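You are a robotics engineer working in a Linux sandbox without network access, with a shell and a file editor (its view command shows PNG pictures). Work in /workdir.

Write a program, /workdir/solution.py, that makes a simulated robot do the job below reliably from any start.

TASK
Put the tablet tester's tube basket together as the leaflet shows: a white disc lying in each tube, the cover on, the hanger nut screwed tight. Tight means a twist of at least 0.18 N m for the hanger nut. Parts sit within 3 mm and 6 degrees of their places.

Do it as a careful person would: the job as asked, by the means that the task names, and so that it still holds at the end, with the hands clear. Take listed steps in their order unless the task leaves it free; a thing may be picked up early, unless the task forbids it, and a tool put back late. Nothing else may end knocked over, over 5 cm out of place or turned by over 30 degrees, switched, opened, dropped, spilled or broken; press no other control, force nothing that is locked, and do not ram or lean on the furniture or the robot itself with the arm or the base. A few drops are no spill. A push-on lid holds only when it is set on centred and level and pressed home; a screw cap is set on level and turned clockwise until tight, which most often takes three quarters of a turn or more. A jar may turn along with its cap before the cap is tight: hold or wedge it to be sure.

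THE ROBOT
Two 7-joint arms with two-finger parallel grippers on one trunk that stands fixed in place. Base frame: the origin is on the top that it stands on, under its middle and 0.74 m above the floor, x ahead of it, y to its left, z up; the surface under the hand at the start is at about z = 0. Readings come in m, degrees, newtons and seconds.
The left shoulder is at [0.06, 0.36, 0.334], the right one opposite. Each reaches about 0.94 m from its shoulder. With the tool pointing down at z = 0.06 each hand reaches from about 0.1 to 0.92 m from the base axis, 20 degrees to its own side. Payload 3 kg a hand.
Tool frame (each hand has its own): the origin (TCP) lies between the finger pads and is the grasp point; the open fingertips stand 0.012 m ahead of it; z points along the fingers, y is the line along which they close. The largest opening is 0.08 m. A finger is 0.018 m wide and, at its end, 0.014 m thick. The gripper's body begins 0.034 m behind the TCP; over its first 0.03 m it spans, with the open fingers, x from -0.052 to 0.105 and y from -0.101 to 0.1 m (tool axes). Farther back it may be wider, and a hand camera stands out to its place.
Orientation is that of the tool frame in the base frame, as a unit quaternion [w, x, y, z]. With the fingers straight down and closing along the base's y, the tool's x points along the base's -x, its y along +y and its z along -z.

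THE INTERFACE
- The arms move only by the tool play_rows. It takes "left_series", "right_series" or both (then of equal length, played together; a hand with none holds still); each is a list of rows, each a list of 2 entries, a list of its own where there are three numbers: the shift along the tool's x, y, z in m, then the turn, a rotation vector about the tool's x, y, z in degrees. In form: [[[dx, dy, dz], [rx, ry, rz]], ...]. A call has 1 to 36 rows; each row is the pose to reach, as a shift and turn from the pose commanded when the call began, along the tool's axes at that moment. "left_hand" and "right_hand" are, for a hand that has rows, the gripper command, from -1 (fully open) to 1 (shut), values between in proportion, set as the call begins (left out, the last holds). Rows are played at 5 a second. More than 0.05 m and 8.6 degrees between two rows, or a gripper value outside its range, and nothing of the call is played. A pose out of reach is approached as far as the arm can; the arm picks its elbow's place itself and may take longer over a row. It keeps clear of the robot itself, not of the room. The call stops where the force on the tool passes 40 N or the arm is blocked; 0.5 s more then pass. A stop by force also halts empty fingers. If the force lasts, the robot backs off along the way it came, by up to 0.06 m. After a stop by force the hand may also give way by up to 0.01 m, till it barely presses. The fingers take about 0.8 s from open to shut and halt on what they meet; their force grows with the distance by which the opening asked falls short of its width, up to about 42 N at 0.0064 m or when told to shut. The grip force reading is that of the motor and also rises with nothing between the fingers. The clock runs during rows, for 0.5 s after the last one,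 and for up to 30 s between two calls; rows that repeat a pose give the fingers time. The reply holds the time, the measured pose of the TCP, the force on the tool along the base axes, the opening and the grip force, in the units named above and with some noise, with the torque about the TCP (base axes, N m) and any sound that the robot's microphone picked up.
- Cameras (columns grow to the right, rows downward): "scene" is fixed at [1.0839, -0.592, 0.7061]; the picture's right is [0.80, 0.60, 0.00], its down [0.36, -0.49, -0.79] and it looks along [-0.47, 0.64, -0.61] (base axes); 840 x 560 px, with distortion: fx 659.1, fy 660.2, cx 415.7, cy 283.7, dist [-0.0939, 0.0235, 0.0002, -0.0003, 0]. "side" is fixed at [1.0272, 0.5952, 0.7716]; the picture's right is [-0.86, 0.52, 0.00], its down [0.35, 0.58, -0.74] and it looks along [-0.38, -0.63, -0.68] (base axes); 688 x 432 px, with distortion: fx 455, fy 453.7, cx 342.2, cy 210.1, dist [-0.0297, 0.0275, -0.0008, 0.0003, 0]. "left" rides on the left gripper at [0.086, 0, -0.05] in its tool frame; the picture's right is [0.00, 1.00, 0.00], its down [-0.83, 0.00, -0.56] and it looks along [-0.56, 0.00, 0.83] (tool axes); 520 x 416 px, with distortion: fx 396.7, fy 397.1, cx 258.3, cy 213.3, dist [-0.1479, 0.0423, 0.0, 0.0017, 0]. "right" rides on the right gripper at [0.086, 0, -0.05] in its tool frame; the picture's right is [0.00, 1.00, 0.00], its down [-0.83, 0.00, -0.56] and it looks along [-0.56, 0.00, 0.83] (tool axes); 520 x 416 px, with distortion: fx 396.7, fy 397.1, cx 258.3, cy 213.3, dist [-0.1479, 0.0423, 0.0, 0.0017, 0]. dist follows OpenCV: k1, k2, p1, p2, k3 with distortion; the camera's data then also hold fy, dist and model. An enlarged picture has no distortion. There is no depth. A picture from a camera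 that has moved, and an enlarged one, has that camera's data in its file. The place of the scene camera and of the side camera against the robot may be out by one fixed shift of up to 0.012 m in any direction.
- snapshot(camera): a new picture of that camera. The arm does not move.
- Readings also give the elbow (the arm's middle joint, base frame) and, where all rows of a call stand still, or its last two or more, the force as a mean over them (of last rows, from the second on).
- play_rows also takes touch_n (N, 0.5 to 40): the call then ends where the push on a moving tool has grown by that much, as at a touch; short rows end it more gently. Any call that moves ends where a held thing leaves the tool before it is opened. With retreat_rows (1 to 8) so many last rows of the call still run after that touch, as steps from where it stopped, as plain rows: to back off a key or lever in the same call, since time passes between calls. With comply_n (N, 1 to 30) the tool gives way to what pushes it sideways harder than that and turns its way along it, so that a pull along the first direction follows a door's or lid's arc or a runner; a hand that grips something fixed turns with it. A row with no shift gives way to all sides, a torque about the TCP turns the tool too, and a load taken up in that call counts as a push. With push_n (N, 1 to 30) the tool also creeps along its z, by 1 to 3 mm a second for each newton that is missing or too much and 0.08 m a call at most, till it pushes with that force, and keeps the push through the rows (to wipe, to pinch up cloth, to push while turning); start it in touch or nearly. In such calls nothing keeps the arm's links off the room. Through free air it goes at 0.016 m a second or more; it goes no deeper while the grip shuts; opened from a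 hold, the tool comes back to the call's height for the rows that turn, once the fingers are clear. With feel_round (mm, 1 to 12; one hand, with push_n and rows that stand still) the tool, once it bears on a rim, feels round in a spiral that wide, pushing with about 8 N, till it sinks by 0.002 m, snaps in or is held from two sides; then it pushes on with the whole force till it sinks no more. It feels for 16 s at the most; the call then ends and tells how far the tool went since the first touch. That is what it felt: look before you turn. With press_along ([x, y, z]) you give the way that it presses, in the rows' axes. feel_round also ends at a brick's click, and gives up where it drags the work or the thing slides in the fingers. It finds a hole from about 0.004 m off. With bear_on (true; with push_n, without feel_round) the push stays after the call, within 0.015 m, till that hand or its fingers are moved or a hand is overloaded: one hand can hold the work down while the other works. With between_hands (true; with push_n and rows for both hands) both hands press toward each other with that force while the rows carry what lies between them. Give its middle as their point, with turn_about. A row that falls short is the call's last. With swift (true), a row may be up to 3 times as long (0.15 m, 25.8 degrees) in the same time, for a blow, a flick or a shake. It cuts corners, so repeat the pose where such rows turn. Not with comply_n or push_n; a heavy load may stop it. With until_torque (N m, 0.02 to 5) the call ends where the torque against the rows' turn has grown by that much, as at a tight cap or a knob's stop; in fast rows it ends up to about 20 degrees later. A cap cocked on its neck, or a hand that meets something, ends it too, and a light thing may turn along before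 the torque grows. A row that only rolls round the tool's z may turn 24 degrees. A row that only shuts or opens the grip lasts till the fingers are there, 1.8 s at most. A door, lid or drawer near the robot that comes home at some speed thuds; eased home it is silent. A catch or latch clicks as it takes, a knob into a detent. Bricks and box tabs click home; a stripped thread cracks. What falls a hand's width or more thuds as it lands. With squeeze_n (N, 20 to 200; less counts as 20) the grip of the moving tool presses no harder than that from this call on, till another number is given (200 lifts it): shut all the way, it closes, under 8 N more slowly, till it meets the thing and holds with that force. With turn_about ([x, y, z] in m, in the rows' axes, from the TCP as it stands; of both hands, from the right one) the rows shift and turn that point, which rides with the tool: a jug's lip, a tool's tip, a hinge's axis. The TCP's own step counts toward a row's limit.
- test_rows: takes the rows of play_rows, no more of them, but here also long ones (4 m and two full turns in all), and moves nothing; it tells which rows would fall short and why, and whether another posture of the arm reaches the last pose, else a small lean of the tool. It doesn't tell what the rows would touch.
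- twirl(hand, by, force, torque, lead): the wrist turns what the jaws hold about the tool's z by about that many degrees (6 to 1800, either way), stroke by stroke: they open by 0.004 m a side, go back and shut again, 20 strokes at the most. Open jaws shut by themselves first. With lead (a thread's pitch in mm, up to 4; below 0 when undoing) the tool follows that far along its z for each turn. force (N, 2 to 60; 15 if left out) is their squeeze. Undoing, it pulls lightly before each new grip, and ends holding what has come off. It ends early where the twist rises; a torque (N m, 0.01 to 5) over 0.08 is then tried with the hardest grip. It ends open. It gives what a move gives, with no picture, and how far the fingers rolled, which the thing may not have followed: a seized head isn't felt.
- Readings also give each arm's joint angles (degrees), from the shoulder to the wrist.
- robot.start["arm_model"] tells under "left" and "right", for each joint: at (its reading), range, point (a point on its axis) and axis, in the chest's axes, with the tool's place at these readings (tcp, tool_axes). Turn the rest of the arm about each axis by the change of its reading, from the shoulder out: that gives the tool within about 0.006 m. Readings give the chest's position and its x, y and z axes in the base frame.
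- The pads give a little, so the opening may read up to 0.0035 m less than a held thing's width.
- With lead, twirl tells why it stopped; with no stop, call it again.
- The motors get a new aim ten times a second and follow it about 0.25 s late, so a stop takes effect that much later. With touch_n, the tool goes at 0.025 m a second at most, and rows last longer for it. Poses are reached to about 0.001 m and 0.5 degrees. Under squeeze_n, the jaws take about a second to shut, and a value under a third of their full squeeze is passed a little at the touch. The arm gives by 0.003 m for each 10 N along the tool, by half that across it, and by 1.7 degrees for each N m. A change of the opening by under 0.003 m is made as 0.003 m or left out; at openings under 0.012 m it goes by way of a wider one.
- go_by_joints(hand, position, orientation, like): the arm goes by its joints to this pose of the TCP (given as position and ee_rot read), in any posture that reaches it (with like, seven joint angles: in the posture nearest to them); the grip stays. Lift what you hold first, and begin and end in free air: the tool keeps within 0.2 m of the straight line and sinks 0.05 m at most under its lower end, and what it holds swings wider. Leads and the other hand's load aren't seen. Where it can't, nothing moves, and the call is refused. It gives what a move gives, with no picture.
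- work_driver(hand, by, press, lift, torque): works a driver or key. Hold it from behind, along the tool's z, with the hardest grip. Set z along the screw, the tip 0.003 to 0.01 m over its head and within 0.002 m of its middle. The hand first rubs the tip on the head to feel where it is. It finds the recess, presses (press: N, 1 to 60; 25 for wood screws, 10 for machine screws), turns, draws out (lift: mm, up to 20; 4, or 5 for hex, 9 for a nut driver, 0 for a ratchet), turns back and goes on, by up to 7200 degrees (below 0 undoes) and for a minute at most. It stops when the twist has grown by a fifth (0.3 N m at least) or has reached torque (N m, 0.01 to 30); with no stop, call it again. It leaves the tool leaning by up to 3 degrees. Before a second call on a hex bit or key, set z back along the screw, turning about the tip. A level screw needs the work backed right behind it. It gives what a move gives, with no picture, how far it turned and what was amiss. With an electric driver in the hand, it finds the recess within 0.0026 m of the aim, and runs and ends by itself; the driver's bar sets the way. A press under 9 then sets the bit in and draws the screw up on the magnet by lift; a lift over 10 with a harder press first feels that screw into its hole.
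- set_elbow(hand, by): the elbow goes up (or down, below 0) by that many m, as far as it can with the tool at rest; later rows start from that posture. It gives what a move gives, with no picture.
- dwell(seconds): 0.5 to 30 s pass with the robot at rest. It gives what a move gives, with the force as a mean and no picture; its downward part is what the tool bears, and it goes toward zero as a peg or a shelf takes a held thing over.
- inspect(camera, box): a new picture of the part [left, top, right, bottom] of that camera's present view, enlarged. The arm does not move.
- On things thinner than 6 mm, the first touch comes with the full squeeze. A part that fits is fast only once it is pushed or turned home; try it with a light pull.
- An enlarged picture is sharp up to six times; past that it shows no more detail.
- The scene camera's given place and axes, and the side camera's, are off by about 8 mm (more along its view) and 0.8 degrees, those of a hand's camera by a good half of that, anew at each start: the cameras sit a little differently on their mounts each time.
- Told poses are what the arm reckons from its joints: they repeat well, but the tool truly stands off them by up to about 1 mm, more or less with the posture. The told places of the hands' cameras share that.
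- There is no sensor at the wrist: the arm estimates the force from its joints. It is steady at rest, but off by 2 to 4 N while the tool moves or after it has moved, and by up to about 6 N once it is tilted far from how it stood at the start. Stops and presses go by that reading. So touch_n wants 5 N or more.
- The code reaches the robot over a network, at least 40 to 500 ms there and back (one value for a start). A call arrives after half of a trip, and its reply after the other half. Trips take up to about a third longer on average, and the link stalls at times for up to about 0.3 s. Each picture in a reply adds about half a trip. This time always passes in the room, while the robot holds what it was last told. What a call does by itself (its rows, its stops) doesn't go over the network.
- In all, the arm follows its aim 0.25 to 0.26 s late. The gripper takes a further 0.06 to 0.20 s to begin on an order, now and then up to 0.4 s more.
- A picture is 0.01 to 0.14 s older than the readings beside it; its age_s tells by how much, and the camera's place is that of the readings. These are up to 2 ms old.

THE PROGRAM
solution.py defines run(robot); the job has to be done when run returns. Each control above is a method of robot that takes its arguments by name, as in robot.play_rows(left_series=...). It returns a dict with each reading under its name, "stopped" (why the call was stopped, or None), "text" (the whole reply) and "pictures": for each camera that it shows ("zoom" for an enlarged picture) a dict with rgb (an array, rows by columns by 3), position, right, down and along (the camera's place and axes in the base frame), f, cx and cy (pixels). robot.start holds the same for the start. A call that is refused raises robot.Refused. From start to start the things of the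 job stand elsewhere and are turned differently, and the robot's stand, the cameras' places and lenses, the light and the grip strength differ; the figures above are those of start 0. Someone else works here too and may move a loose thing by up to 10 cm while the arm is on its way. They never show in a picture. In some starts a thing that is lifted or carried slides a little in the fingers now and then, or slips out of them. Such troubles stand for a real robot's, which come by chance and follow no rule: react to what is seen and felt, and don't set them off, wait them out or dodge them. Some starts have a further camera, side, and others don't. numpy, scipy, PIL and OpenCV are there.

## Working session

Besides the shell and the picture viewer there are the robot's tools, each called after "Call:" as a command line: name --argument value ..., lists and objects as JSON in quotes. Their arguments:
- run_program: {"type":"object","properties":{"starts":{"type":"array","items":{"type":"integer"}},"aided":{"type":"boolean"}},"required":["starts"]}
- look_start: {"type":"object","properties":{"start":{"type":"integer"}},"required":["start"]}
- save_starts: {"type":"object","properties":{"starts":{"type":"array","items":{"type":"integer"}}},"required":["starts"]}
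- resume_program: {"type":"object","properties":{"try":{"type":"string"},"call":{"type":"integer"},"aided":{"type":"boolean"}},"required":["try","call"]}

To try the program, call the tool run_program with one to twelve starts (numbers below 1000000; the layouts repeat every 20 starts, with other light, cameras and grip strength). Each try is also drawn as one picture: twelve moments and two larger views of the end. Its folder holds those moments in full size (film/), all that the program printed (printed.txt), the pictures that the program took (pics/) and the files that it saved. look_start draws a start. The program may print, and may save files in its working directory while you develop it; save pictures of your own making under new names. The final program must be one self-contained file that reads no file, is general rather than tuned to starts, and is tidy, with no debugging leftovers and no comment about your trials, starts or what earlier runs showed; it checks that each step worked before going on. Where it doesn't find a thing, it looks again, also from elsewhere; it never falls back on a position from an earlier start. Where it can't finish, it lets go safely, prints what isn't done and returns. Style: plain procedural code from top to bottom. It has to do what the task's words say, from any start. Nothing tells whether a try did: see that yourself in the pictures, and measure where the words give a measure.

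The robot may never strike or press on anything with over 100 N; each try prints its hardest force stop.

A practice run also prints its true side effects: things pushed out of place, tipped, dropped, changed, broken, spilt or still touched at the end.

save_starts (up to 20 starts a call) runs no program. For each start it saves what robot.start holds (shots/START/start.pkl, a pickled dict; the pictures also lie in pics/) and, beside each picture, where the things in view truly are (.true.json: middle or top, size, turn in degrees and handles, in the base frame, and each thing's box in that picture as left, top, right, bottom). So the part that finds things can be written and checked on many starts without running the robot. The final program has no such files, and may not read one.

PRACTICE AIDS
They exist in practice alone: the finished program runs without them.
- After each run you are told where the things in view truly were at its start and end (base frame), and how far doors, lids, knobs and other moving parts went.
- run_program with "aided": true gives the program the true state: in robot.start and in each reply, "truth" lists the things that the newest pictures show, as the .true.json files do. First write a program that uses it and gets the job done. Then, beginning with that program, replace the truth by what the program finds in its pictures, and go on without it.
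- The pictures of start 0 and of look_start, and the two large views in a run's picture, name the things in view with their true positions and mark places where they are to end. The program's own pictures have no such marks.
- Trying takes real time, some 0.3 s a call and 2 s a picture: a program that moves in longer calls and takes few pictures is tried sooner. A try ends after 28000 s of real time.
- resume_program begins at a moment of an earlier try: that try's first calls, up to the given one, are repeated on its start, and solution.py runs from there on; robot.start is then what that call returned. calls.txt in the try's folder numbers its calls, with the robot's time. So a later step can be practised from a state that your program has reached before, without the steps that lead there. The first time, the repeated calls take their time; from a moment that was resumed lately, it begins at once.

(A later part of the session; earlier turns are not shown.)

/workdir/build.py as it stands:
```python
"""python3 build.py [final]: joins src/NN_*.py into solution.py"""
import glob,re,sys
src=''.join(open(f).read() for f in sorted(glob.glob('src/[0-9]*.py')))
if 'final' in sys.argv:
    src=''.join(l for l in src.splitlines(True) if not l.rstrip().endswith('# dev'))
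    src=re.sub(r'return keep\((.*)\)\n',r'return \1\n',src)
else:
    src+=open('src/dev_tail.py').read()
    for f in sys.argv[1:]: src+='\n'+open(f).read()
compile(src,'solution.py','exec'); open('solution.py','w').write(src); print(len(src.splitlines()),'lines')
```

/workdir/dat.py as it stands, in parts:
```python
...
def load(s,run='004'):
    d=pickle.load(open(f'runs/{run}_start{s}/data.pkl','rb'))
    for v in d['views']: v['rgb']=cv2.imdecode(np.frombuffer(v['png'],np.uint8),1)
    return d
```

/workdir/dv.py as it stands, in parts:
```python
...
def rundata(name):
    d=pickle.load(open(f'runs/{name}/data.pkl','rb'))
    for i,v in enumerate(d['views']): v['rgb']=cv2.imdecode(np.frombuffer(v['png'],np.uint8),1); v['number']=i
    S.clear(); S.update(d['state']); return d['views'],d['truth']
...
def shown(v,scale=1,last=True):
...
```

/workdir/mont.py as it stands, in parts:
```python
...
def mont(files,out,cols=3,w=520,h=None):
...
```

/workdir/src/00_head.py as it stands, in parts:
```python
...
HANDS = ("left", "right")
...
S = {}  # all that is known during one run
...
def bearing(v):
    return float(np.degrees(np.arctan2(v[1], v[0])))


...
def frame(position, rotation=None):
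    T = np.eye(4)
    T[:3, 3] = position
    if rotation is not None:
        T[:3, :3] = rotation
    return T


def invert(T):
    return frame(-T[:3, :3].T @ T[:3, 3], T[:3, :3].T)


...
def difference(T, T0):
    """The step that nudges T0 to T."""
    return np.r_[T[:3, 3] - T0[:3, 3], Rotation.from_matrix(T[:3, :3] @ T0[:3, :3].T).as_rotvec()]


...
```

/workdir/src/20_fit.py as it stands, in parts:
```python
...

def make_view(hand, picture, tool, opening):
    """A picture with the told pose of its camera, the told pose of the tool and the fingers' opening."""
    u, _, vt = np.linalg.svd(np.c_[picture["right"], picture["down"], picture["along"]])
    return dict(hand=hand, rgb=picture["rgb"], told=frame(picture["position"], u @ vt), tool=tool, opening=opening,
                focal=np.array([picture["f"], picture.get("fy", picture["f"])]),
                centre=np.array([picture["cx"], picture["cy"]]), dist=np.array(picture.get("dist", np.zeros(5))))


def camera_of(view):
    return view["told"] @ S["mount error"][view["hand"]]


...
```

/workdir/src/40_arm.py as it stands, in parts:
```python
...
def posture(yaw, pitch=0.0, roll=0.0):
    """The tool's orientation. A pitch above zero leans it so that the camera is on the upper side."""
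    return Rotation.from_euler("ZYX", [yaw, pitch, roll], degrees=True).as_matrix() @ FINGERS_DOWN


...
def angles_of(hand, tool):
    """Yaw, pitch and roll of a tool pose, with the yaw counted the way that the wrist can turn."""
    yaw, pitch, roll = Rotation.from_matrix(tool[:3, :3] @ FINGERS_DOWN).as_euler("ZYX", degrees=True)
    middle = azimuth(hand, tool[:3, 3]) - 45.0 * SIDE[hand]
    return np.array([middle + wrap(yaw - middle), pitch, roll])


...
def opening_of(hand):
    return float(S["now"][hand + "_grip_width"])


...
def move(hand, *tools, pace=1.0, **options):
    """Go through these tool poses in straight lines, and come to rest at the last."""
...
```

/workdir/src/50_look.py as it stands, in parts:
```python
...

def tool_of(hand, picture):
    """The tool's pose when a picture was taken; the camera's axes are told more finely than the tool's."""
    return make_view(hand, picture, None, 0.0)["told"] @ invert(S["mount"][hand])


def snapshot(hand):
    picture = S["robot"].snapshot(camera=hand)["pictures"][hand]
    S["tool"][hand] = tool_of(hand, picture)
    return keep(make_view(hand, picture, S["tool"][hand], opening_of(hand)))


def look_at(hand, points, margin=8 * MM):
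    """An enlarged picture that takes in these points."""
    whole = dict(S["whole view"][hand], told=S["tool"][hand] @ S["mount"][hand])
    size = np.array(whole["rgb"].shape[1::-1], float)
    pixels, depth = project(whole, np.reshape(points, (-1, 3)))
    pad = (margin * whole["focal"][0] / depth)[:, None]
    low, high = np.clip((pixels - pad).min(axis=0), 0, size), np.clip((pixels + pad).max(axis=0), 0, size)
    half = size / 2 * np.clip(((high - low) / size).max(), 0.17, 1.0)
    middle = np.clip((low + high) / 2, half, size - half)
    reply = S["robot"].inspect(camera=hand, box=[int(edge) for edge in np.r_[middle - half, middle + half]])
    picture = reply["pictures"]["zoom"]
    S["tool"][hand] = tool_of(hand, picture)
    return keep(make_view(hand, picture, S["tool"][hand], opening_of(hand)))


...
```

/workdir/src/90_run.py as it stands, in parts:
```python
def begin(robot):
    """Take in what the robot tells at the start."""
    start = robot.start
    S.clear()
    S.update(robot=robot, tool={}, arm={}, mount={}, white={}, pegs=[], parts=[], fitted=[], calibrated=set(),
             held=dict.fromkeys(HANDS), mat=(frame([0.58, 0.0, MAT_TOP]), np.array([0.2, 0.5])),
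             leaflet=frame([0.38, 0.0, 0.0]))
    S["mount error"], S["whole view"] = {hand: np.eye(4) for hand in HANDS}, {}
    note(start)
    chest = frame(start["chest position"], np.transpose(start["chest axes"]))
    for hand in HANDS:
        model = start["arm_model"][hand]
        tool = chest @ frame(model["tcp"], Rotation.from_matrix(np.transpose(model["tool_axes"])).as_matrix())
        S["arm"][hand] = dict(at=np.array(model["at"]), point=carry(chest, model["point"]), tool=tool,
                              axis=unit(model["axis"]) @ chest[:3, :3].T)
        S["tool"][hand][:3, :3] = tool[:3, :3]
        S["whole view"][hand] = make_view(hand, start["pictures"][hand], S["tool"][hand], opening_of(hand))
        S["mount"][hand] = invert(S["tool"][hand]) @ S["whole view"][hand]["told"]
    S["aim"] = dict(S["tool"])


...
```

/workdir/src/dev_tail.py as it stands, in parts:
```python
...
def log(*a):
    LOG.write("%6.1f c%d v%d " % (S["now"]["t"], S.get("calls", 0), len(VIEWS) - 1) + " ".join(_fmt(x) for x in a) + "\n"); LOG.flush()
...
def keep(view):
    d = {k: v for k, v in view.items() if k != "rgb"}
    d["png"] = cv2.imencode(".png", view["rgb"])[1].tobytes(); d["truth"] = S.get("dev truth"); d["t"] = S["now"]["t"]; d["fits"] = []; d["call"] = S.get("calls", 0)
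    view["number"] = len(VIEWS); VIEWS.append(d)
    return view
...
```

View /workdir/v/a.png

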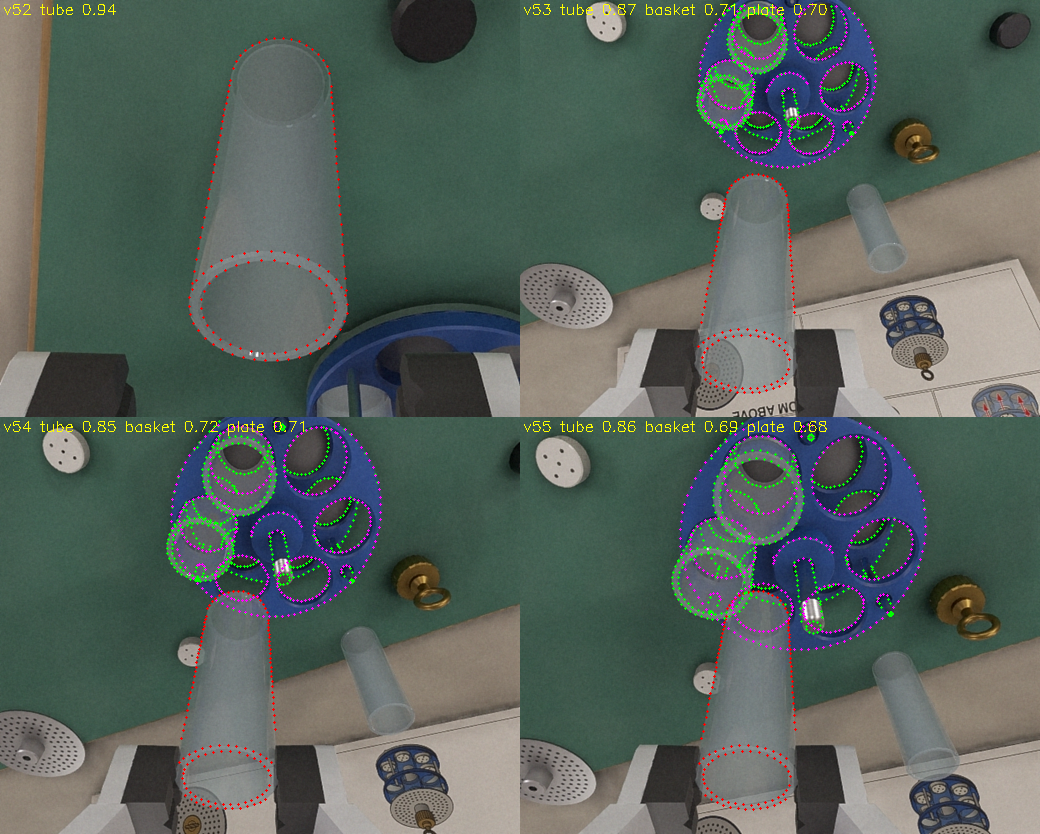

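```bash
cd /workdir && cat > t13.py <<'EOF'
from dv import *
d=pickle.load(open('runs/010_start25/data.pkl','rb'))
for c,b in d['checkpoints'].items():
    s=pickle.loads(b)
    for h in HANDS:
        w,x,y,z=s['now'][h+'_ee_rot']; R=frame(s['now'][h+'_position'],Rotation.from_quat([x,y,z,w]).as_matrix())
        print(c,h,np.round(difference(s['tool'][h],R)*[1e3,1e3,1e3,57,57,57],2),np.round(difference(s['aim'][h],R)*[1e3,1e3,1e3,57,57,57],2))
V,T=rundata('010_start25')
print(S['mount']['right'].round(4)); print({h:np.round(difference(S['mount error'][h],np.eye(4))*[1e3,1e3,1e3,57,57,57],2) for h in HANDS})
for k in range(53,61): print(k,np.round(V[k]['tool'][:3,3]*1e3,2),np.round(angles_of('right',V[k]['tool']),2))
EOF
python3 t13.py; grep "held\|put in" runs/010_start25/log.txt | cut -c8-120 | head -24; sed -n 160,172p runs/010_start25/calls.txt | cut -c1-330
```

```text
49 left [ 0.05 -0.01  0.43 -0.06 -0.02  0.02] [-0.   -0.27 -0.18  0.09  0.06  0.05]
49 right [0. 0. 0. 0. 0. 0.] [-0.88  0.09 -0.26 -0.07 -0.15 -0.15]
71 left [-0.07  0.56  0.34  0.02  0.13 -0.06] [-0.05 -0.33 -0.21  0.01  0.03 -0.04]
71 right [0. 0. 0. 0. 0. 0.] [-0.78  0.09 -0.26 -0.07 -0.15 -0.15]
91 left [ 0.02  0.41  0.5  -0.04  0.08 -0.04] [ 0.33  0.08 -0.29 -0.01  0.   -0.03]
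91 right [0. 0. 0. 0. 0. 0.] [-0.78  0.19 -0.26 -0.07 -0.15 -0.15]
115 left [0. 0. 0. 0. 0. 0.] [-0.2   0.2   0.    0.    0.    0.11]
115 right [ 0.53 -0.26 -0.43  0.02  0.07  0.03] [ 0.04  0.27  0.29 -0.01 -0.04 -0.05]
146 left [0. 0. 0. 0. 0. 0.] [-0.2   0.2  -0.1   0.    0.    0.11]
146 right [ 0.65  0.8  -0.1   0.07  0.09 -0.07] [-0.25  0.14 -0.23  0.02 -0.   -0.04]
[[ 2.800e-03 -8.273e-01 -5.617e-01  8.590e-02]
 [ 1.000e+00  2.300e-03  1.600e-03  7.000e-04]
 [-1.000e-04 -5.617e-01  8.273e-01 -5.070e-02]
 [ 0.000e+00  0.000e+00  0.000e+00  1.000e+00]]
{'left': array([-0.85,  1.59,  6.29, -0.28,  0.06, -0.89]), 'right': array([ 4.6 ,  3.41,  1.82, -0.72,  0.22, -0.17])}
53 [561.29  17.61 219.3 ] [1.5679e+02 3.0000e-02 6.0000e-02]
54 [562.06  18.3  181.07] [ 1.5626e+02  1.2000e-01 -4.3000e-01]
55 [562.27  18.65 151.72] [ 1.5588e+02  9.0000e-02 -7.1000e-01]
56 [562.38  18.65 151.72] [ 1.5588e+02  9.0000e-02 -7.1000e-01]
57 [562.28  18.65 151.72] [ 1.5588e+02  9.0000e-02 -7.2000e-01]
58 [562.01  18.12 151.37] [ 1.5623e+02  5.0000e-02 -3.7000e-01]
59 [561.95  19.72 152.03] [155.86   0.62  -0.51]
60 [562.99  19.2  151.77] [ 1.5587e+02 -2.0000e-02  4.1000e-01]
c62 v25 held spacer 0.74 change [-0.07 -0.11 -0.27 0.02 0.96 -0.00]
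c65 v26 held spacer 0.77 change [0.02 -0.01 -0.28 -0.02 1.00 0.00]
c67 v26 put in spacer 0 attempt 0 rise 30.00 short -0.77 [-0.40 -1.60 0.10]
c82 v31 held plate 0.85 change [-0.52 -0.08 0.39 0.06 -0.40 -0.23]
c85 v32 held plate 0.85 change [-0.52 -0.10 0.40 0.08 -0.38 -0.26]
c87 v32 put in plate 0 attempt 0 rise 5.00 short -0.22 [1.20 -0.20 -0.50]
c103 v37 held tube 0.89 change [-0.36 0.27 -0.44 -0.01 -0.13 -0.00]
c106 v38 held tube 0.88 change [-0.36 0.24 -0.44 0.01 -0.15 -0.00]
c109 v39 held tube 0.90 change [-0.33 0.26 -0.33 -0.03 -0.04 0.00]
c111 v39 put in tube 0 attempt 0 rise 0.00 short -0.21 [-0.10 -1.20 0.60]
c126 v44 held tube 0.82 change [0.50 0.70 -0.21 -0.25 -0.03 -0.00]
c129 v45 held tube 0.83 change [0.47 0.76 -0.24 -0.33 -0.04 -0.00]
c132 v46 held tube 0.87 change [0.48 0.80 -0.29 -0.32 -0.07 -0.00]
c134 v46 put in tube 1 attempt 0 rise 0.00 short 5.02 [-1.50 -2.20 2.50]
c136 v47 held tube 0.83 change [0.62 1.05 -0.30 -0.49 0.02 0.00]
c138 v47 put in tube 1 attempt 1 rise 0.00 short 4.20 [-0.70 -1.10 0.40]
c140 v48 held tube 0.85 change [0.87 1.07 -0.38 -0.52 0.19 0.00]
c142 v48 put in tube 1 attempt 2 rise 0.00 short -0.01 [-0.50 -1.60 0.20]
c157 v53 held tube 0.87 change [0.23 1.18 -0.32 -0.65 -0.04 -0.00]
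c160 v54 held tube 0.85 change [0.28 1.19 -0.40 -0.68 -0.07 -0.00]
c163 v55 held tube 0.86 change [0.37 1.16 -0.53 -0.60 -0.09 -0.00]
c165 v56 held tube 0.84 change [0.38 1.15 -0.55 -0.61 -0.13 -0.00]
c167 v57 held tube 0.84 change [0.34 1.16 -0.45 -0.63 -0.06 -0.00]
c169 v57 put in tube 2 attempt 0 rise 0.00 short 5.23 [0.20 -1.20 0.90]
160 295.7 s inspect
161 297.1 s play_rows
162 299.2 s play_rows
163 299.5 s inspect
164 300.8 s play_rows
165 301.1 s inspect
166 302.5 s play_rows
167 302.7 s inspect
168 304.0 s play_rows
169 307.1 s play_rows
170 308.9 s play_rows
171 309.1 s inspect
172 310.5 s play_rows
```

```bash
cd /workdir && cat start0/pics/000_right.json | head -c 600; echo; cat > t13.py <<'EOF'
from dv import *
for r in ('010_start25','009_start25','007_start25'):
    V,T=rundata(r)
    for h in HANDS: print(r,h,np.round(S['mount'][h][:3,3]*1e3,2),np.round(S['mount'][h][:3,0],4),np.round(S['whole view'][h]['tool'][:3,3]*1e3,2),np.round(S['whole view'][h]['tool'][:3,:3],4).ravel())
import glob
for f in sorted(glob.glob('shots/*/start.pkl'))[:6]:
    s=pickle.load(open(f,'rb'))
    for h in HANDS: print(f,h,np.round((np.array(s['pictures'][h]['position'])-s[h+'_position'])*1e3,2),s[h+'_ee_rot'],np.round(s['pictures'][h]['right'],4),np.round(s['arm_model'][h]['tool_axes'],4).ravel())
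EOF
python3 t13.py
```

```text
{"position": [0.4659, -0.2954, 0.4024], "right": [0.0011, 1.0, -0.0011], "down": [0.8275, -0.0003, 0.5613], "along": [0.5613, -0.0015, -0.8275], "f": 396.7, "cx": 258.3, "cy": 213.3, "fy": 397.1, "dist": [-0.1479, 0.0423, 0.0, 0.0017, 0], "model": "radial", "age_s": 0.041}
010_start25 left [ 86.05   0.25 -50.29] [ 0.0027  1.     -0.    ] [514.  223.  286.9] [-1.     -0.0023  0.001  -0.0023  1.     -0.001  -0.001  -0.001  -1.    ]
010_start25 right [ 85.92   0.66 -50.66] [ 2.8e-03  1.0e+00 -1.0e-04] [ 632.5 -278.4  295.3] [-1.e+00 -7.e-04 -5.e-04 -7.e-04  1.e+00 -1.e-04  5.e-04 -1.e-04 -1.e+00]
009_start25 left [ 86.05   0.25 -50.29] [ 0.0027  1.     -0.    ] [514.  223.  286.9] [-1.     -0.0023  0.001  -0.0023  1.     -0.001  -0.001  -0.001  -1.    ]
009_start25 right [ 85.92   0.66 -50.66] [ 2.8e-03  1.0e+00 -1.0e-04] [ 632.5 -278.4  295.3] [-1.e+00 -7.e-04 -5.e-04 -7.e-04  1.e+00 -1.e-04  5.e-04 -1.e-04 -1.e+00]
007_start25 left [ 86.05   0.25 -50.29] [ 0.0027  1.     -0.    ] [514.  223.  286.9] [-1.     -0.0023  0.001  -0.0023  1.     -0.001  -0.001  -0.001  -1.    ]
007_start25 right [ 85.92   0.66 -50.66] [ 2.8e-03  1.0e+00 -1.0e-04] [ 632.5 -278.4  295.3] [-1.e+00 -7.e-04 -5.e-04 -7.e-04  1.e+00 -1.e-04  5.e-04 -1.e-04 -1.e+00]
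shots/0/start.pkl left [-86.4   0.7  50.8] [0.0, 0.0, 1.0, 0.0] [ 0.e+00  1.e+00 -6.e-04] [-1.e+00 -2.e-04 -2.e-04 -2.e-04  1.e+00  2.e-04  2.e-04  2.e-04 -1.e+00]
shots/0/start.pkl right [-86.8   0.7  50.4] [0.0, 0.0, 1.0, 0.0] [ 0.0011  1.     -0.0011] [-1.e+00  4.e-04 -1.e-04  4.e-04  1.e+00 -2.e-04  1.e-04 -2.e-04 -1.e+00]
shots/1/start.pkl left [-85.8   0.2  50.7] [0.0, 0.0, 1.0, 0.0] [ 2.0e-04  1.0e+00 -2.4e-03] [-1.e+00  1.e-04 -1.e-04  1.e-04  1.e+00 -1.e-04  1.e-04 -1.e-04 -1.e+00]
shots/1/start.pkl right [-85.9   0.3  49.7] [0.001, 0.0, 1.0, 0.0] [ 9.0e-04  1.0e+00 -1.6e-03] [-1.0e+00  6.0e-04 -1.8e-03  6.0e-04  1.0e+00  5.0e-04  1.8e-03  5.0e-04
 -1.0e+00]
shots/10/start.pkl left [-86.6  -0.9  50.5] [0.0, -0.001, 1.0, 0.0] [-2.1e-03  1.0e+00  3.0e-04] [-1.e+00 -8.e-04  6.e-04 -8.e-04  1.e+00  3.e-04 -6.e-04  3.e-04 -1.e+00]
shots/10/start.pkl right [-86.8  -1.3  50. ] [0.001, -0.001, 1.0, 0.0] [-2.3e-03  1.0e+00  4.0e-04] [-1.0e+00 -6.0e-04 -2.1e-03 -6.0e-04  1.0e+00  2.0e-04  2.1e-03  2.0e-04
 -1.0e+00]
shots/11/start.pkl left [-86.6  -0.2  50.6] [0.0, 0.0, 1.0, 0.0] [-9.e-04  1.e+00  5.e-04] [-1.e+00  2.e-04  4.e-04  2.e-04  1.e+00  2.e-04 -4.e-04  2.e-04 -1.e+00]
shots/11/start.pkl right [-87.3  -0.3  50.3] [0.0, 0.0, 1.0, 0.0] [-1.1e-03  1.0e+00 -3.0e-04] [-1.e+00  1.e-04  1.e-04  1.e-04  1.e+00  0.e+00 -1.e-04  0.e+00 -1.e+00]
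shots/12/start.pkl left [-86.   -0.4  50.7] [0.0, 0.0, 1.0, 0.0] [-1.4e-03  1.0e+00 -8.0e-04] [-1.e+00  2.e-04  1.e-04  2.e-04  1.e+00  9.e-04 -1.e-04  9.e-04 -1.e+00]
shots/12/start.pkl right [-85.5  -0.2  50.4] [0.0, 0.0, 1.0, 0.0] [-0.0026  1.     -0.002 ] [-1.e+00 -4.e-04  0.e+00 -4.e-04  1.e+00 -5.e-04  0.e+00 -5.e-04 -1.e+00]
shots/13/start.pkl left [-86.9   0.   50.8] [0.0, 0.0, 1.0, 0.0] [-0.0019  1.     -0.0014] [-1.e+00  5.e-04 -7.e-04  5.e-04  1.e+00  7.e-04  7.e-04  7.e-04 -1.e+00]
shots/13/start.pkl right [-86.9  -0.3  50.2] [0.0, 0.0, 1.0, 0.0] [-0.0024  1.     -0.0018] [-1.e+00 -1.e-04  2.e-04 -1.e-04  1.e+00  0.e+00 -2.e-04  0.e+00 -1.e+00]
```

```bash
cd /workdir && sed -i 's|d\["truth"\] = S.get("dev truth");|d["truth"] = S.get("dev truth"); d["read"] = {k: v for k, v in S["now"].items() if k.startswith(view["hand"])};|' src/dev_tail.py && cat > src/p4.py <<'EOF'
def _run(robot):
    begin(robot)
    hand = "right"
    def shot(tag):
        R = S["tool"][hand]
        for k in range(2):
            v = snapshot(hand)
            log(tag, k, "pic-read (base)", difference(v["tool"], R) * [1e3, 1e3, 1e3, 57.3, 57.3, 57.3], "(tool)", (invert(R) @ v["tool"])[:3, 3] * 1e3)
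    shot("start")
    for x, y, z, yaw in ((0.6, -0.28, 0.3, 0), (0.58, -0.03, 0.25, 0), (0.58, -0.03, 0.25, 60), (0.58, -0.03, 0.25, 150), (0.58, -0.03, 0.2, 150), (0.58, -0.03, 0.17, 150), (0.58, -0.03, 0.25, -60), (0.45, -0.3, 0.25, -60)):
        move(hand, frame([x, y, z], posture(yaw)))
        shot((x, y, z, yaw))
    print("ok")
EOF
python3 build.py src/p4.py
```

```text
1586 lines
```

Call:
run_program --starts '[25]' --aided true

```text
start 25: the program ran to its end; ended at 31 s after 26 calls; force stops 0; side effects: none; picture: runs/011_start25/film.png
truly, at the start (base frame, m): basket base middle [0.579, -0.011, 0.063], turned 7.0 degrees; basket spacer middle [0.656, 0.009, 0.027], turned -165.0 degrees; basket guide plate middle [0.684, 0.175, 0.019], turned 138.0 degrees; basket tube middle [0.703, -0.26, 0.048], turned 16.0 degrees; basket disc middle [0.598, 0.356, 0.014], turned -89.0 degrees; basket tube middle [0.664, -0.116, 0.048], turned 90.0 degrees; basket disc middle [0.646, 0.08, 0.014], turned -53.0 degrees; basket tube middle [0.461, -0.031, 0.048], turned -18.0 degrees; basket disc middle [0.72, 0.3, 0.014], turned 145.0 degrees; basket tube middle [0.462, -0.32, 0.048], turned 98.0 degrees; basket disc middle [0.63, 0.27, 0.014], turned -86.0 degrees; basket tube middle [0.564, -0.106, 0.048], turned -62.0 degrees; basket disc middle [0.503, 0.082, 0.014], turned 101.0 degrees; basket tube middle [0.704, 0.043, 0.048], turned -136.0 degrees; basket disc middle [0.488, 0.38, 0.014], turned -146.0 degrees; basket cover middle [0.464, 0.267, 0.016], turned 67.0 degrees
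truly, at the end (base frame, m): basket base middle [0.579, -0.011, 0.063], turned 7.0 degrees; basket spacer middle [0.656, 0.009, 0.027], turned -165.0 degrees; basket guide plate middle [0.684, 0.175, 0.019], turned 138.0 degrees; basket tube middle [0.703, -0.26, 0.048], turned 16.0 degrees; basket disc middle [0.598, 0.356, 0.014], turned -89.0 degrees; basket tube middle [0.664, -0.116, 0.048], turned 90.0 degrees; basket disc middle [0.646, 0.08, 0.014], turned -53.0 degrees; basket tube middle [0.461, -0.031, 0.048], turned -18.0 degrees; basket disc middle [0.72, 0.3, 0.014], turned 145.0 degrees; basket tube middle [0.462, -0.32, 0.048], turned 98.0 degrees; basket disc middle [0.63, 0.27, 0.014], turned -86.0 degrees; basket tube middle [0.564, -0.106, 0.048], turned -62.0 degrees; basket disc middle [0.503, 0.082, 0.014], turned 101.0 degrees; basket tube middle [0.704, 0.043, 0.048], turned -136.0 degrees; basket disc middle [0.488, 0.38, 0.014], turned -146.0 degrees; basket cover middle [0.464, 0.267, 0.016], turned 67.0 degrees
ok
```

```bash
cd /workdir && cut -c14-200 runs/011_start25/log.txt
```

```text
start 0 pic-read (base) [-0.21 -0.19 -0.12 0.00 0.02 0.01] (tool) [0.21 -0.19 0.12]
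start 1 pic-read (base) [-0.21 -0.22 -0.12 0.00 0.01 -0.01] (tool) [0.21 -0.22 0.12]
[0.60 -0.28 0.30 0] 0 pic-read (base) [-0.19 0.10 -0.08 -0.00 0.02 0.04] (tool) [0.19 0.10 0.08]
[0.60 -0.28 0.30 0] 1 pic-read (base) [-0.10 0.10 -0.20 -0.00 0.03 0.04] (tool) [0.10 0.10 0.20]
[0.58 -0.03 0.25 0] 0 pic-read (base) [0.11 -0.29 -0.09 0.10 0.02 -0.07] (tool) [-0.11 -0.29 0.09]
[0.58 -0.03 0.25 0] 1 pic-read (base) [0.11 -0.29 0.02 0.11 0.02 -0.07] (tool) [-0.11 -0.29 -0.02]
 [0.58 -0.03 0.25 60] 0 pic-read (base) [0.74 0.14 0.02 0.02 0.07 0.00] (tool) [-0.49 -0.57 -0.02]
 [0.58 -0.03 0.25 60] 1 pic-read (base) [0.75 0.13 0.02 0.02 0.07 -0.01] (tool) [-0.49 -0.58 -0.02]
 [0.58 -0.03 0.25 150] 0 pic-read (base) [0.75 0.93 -0.11 -0.00 0.07 -0.08] (tool) [0.18 -1.18 0.11]
 [0.58 -0.03 0.25 150] 1 pic-read (base) [0.76 0.95 -0.11 -0.00 0.06 -0.09] (tool) [0.18 -1.20 0.11]
0 [0.58 -0.03 0.20 150] 0 pic-read (base) [0.64 1.15 -0.09 0.02 0.07 0.04] (tool) [-0.02 -1.31 0.09]
1 [0.58 -0.03 0.20 150] 1 pic-read (base) [0.65 1.15 0.10 0.02 0.06 0.04] (tool) [-0.01 -1.32 -0.10]
2 [0.58 -0.03 0.17 150] 0 pic-read (base) [0.46 1.18 -0.18 0.04 0.06 0.02] (tool) [-0.19 -1.26 0.18]
3 [0.58 -0.03 0.17 150] 1 pic-read (base) [0.46 1.08 -0.18 0.03 0.06 0.03] (tool) [-0.14 -1.16 0.18]
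4 [0.58 -0.03 0.25 -60] 0 pic-read (base) [-0.55 0.81 -0.31 -0.11 0.05 0.01] (tool) [0.97 -0.07 0.31]
5 [0.58 -0.03 0.25 -60] 1 pic-read (base) [-0.54 0.81 -0.31 -0.11 0.05 0.02] (tool) [0.97 -0.06 0.31]
6 [0.45 -0.30 0.25 -60] 0 pic-read (base) [-0.36 0.73 -0.31 -0.03 0.06 0.03] (tool) [0.81 0.05 0.31]
7 [0.45 -0.30 0.25 -60] 1 pic-read (base) [-0.35 0.83 -0.30 -0.04 0.06 0.04] (tool) [0.89 0.11 0.29]
7 cpu 0.29
```

```bash
cd /workdir
python3 - <<'EOF'
p='src/20_fit.py'; s=open(p).read()
a=s.index('def make_view'); b=s.index('def camera_of')
s=s[:a]+'''def axes_of(picture):
    u, _, vt = np.linalg.svd(np.c_[picture["right"], picture["down"], picture["along"]])
    return u @ vt


def make_view(hand, picture):
    """A picture with the told poses of the tool and its camera. The camera's axes are told more finely than the tool's."""
    tool = S["tool"][hand] = frame(S["tool"][hand][:3, 3], axes_of(picture) @ S["mount"][hand][:3, :3].T)
    return dict(hand=hand, rgb=picture["rgb"], tool=tool, told=tool @ S["mount"][hand], opening=opening_of(hand),
                focal=np.array([picture["f"], picture.get("fy", picture["f"])]),
                centre=np.array([picture["cx"], picture["cy"]]), dist=np.array(picture.get("dist", np.zeros(5))))


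'''+s[b:]
open(p,'w').write(s)
p='src/50_look.py'; s=open(p).read()
a=s.index('def tool_of'); b=s.index('def look_at')
s=s[:a]+'''def snapshot(hand):
    return keep(make_view(hand, S["robot"].snapshot(camera=hand)["pictures"][hand]))


'''+s[b:]
s=s.replace('''    picture = reply["pictures"]["zoom"]
    S["tool"][hand] = tool_of(hand, picture)
    return keep(make_view(hand, picture, S["tool"][hand], opening_of(hand)))
''','''    return keep(make_view(hand, reply["pictures"]["zoom"]))
''')
open(p,'w').write(s)
p='src/90_run.py'; s=open(p).read()
s=s.replace('''        S["tool"][hand][:3, :3] = tool[:3, :3]
        S["whole view"][hand] = make_view(hand, start["pictures"][hand], S["tool"][hand], opening_of(hand))
        S["mount"][hand] = invert(S["tool"][hand]) @ S["whole view"][hand]["told"]
''','''        picture = start["pictures"][hand]
        S["mount"][hand] = invert(frame(S["tool"][hand][:3, 3], tool[:3, :3])) @ frame(picture["position"], axes_of(picture))
        S["whole view"][hand] = make_view(hand, picture)
''')
open(p,'w').write(s)
EOF
python3 build.py
```

```text
1568 lines
```

Call:
run_program --starts '[25]' --aided true

```text
start 25: the program ran to its end; ended at 57 s after 34 calls; force stops 0; side effects: none; picture: runs/012_start25/film.png
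truly, at the start (base frame, m): basket base middle [0.579, -0.011, 0.063], turned 7.0 degrees; basket spacer middle [0.656, 0.009, 0.027], turned -165.0 degrees; basket guide plate middle [0.684, 0.175, 0.019], turned 138.0 degrees; basket tube middle [0.703, -0.26, 0.048], turned 16.0 degrees; basket disc middle [0.598, 0.356, 0.014], turned -89.0 degrees; basket tube middle [0.664, -0.116, 0.048], turned 90.0 degrees; basket disc middle [0.646, 0.08, 0.014], turned -53.0 degrees; basket tube middle [0.461, -0.031, 0.048], turned -18.0 degrees; basket disc middle [0.72, 0.3, 0.014], turned 145.0 degrees; basket tube middle [0.462, -0.32, 0.048], turned 98.0 degrees; basket disc middle [0.63, 0.27, 0.014], turned -86.0 degrees; basket tube middle [0.564, -0.106, 0.048], turned -62.0 degrees; basket disc middle [0.503, 0.082, 0.014], turned 101.0 degrees; basket tube middle [0.704, 0.043, 0.048], turned -136.0 degrees; basket disc middle [0.488, 0.38, 0.014], turned -146.0 degrees; basket cover middle [0.464, 0.267, 0.016], turned 67.0 degrees
truly, at the end (base frame, m): basket base middle [0.579, -0.011, 0.063], turned 7.0 degrees; basket spacer middle [0.656, 0.009, 0.027], turned -165.0 degrees; basket guide plate middle [0.684, 0.175, 0.019], turned 138.0 degrees; basket tube middle [0.703, -0.26, 0.048], turned 16.0 degrees; basket disc middle [0.598, 0.356, 0.014], turned -89.0 degrees; basket tube middle [0.664, -0.116, 0.048], turned 90.0 degrees; basket disc middle [0.646, 0.08, 0.014], turned -53.0 degrees; basket tube middle [0.461, -0.031, 0.048], turned -18.0 degrees; basket disc middle [0.72, 0.3, 0.014], turned 145.0 degrees; basket tube middle [0.462, -0.32, 0.048], turned 98.0 degrees; basket disc middle [0.63, 0.27, 0.014], turned -86.0 degrees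; basket tube middle [0.564, -0.106, 0.048], turned -62.0 degrees; basket disc middle [0.503, 0.082, 0.014], turned 101.0 degrees; basket tube middle [0.704, 0.043, 0.048], turned -136.0 degrees; basket disc middle [0.488, 0.38, 0.014], turned -146.0 degrees; basket cover middle [0.464, 0.267, 0.016], turned 67.0 degrees
   ~~~~~~^^
  File "solution.py", line 1482, in survey
    calibrate(hand)
    ~~~~~~~~~^^^^^^
  File "solution.py", line 1020, in calibrate
    raise Trouble("the base is not where it was seen")
<run_path>.Trouble: the base is not where it was seen
```

```bash
cd /workdir && head -5 runs/012_start25/log.txt | cut -c1-200; cat > t13.py <<'EOF'
from dv import *
V,T=rundata('012_start25')
vs=V[12:17]
for v in vs: print(np.round(v['tool'][:3,3]*1e3,1),np.round(angles_of('right',v['tool']),1),v['focal'])
print(S['basket'][:3,3],bearing(S['basket'][:3,0]))
ims=[]
for v in vs:
    v['fits']=[dict(model='base',pose=S['basket'],support=0,screens=[])]; ims.append(shown(v))
mont(ims,'v/a.png',3,400)
EOF
python3 t13.py
```

```text
  56.7 c34 v15 calibrate right [0.51 0.51] [683.61 175.05 2.86] 78.55 [3.64 8.81 2.34 0.40 0.30 -0.13]
  56.7 c34 v15 Traceback (most recent call last):
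  File "solution.py", line 1564, in run
    try: _run(_Counting(robot))
         ~~~~^^^^^^^^^^^^^^^^^^
[629.  174.6 221.9] [-0.1  0.  -0. ] [796.1 796.1]
[670.2 126.4 221.9] [80.   0.2  0. ] [770.5 770.5]
[679.  176.4 229.3] [200.   14.9  -0.2] [971.7 971.7]
[632.5 160.1 222.8] [ 1.998e+02  2.990e+01 -1.000e-01] [974.7 974.7]
[0.67931792 0.17583683 0.00934024] 77.90109843931094
```

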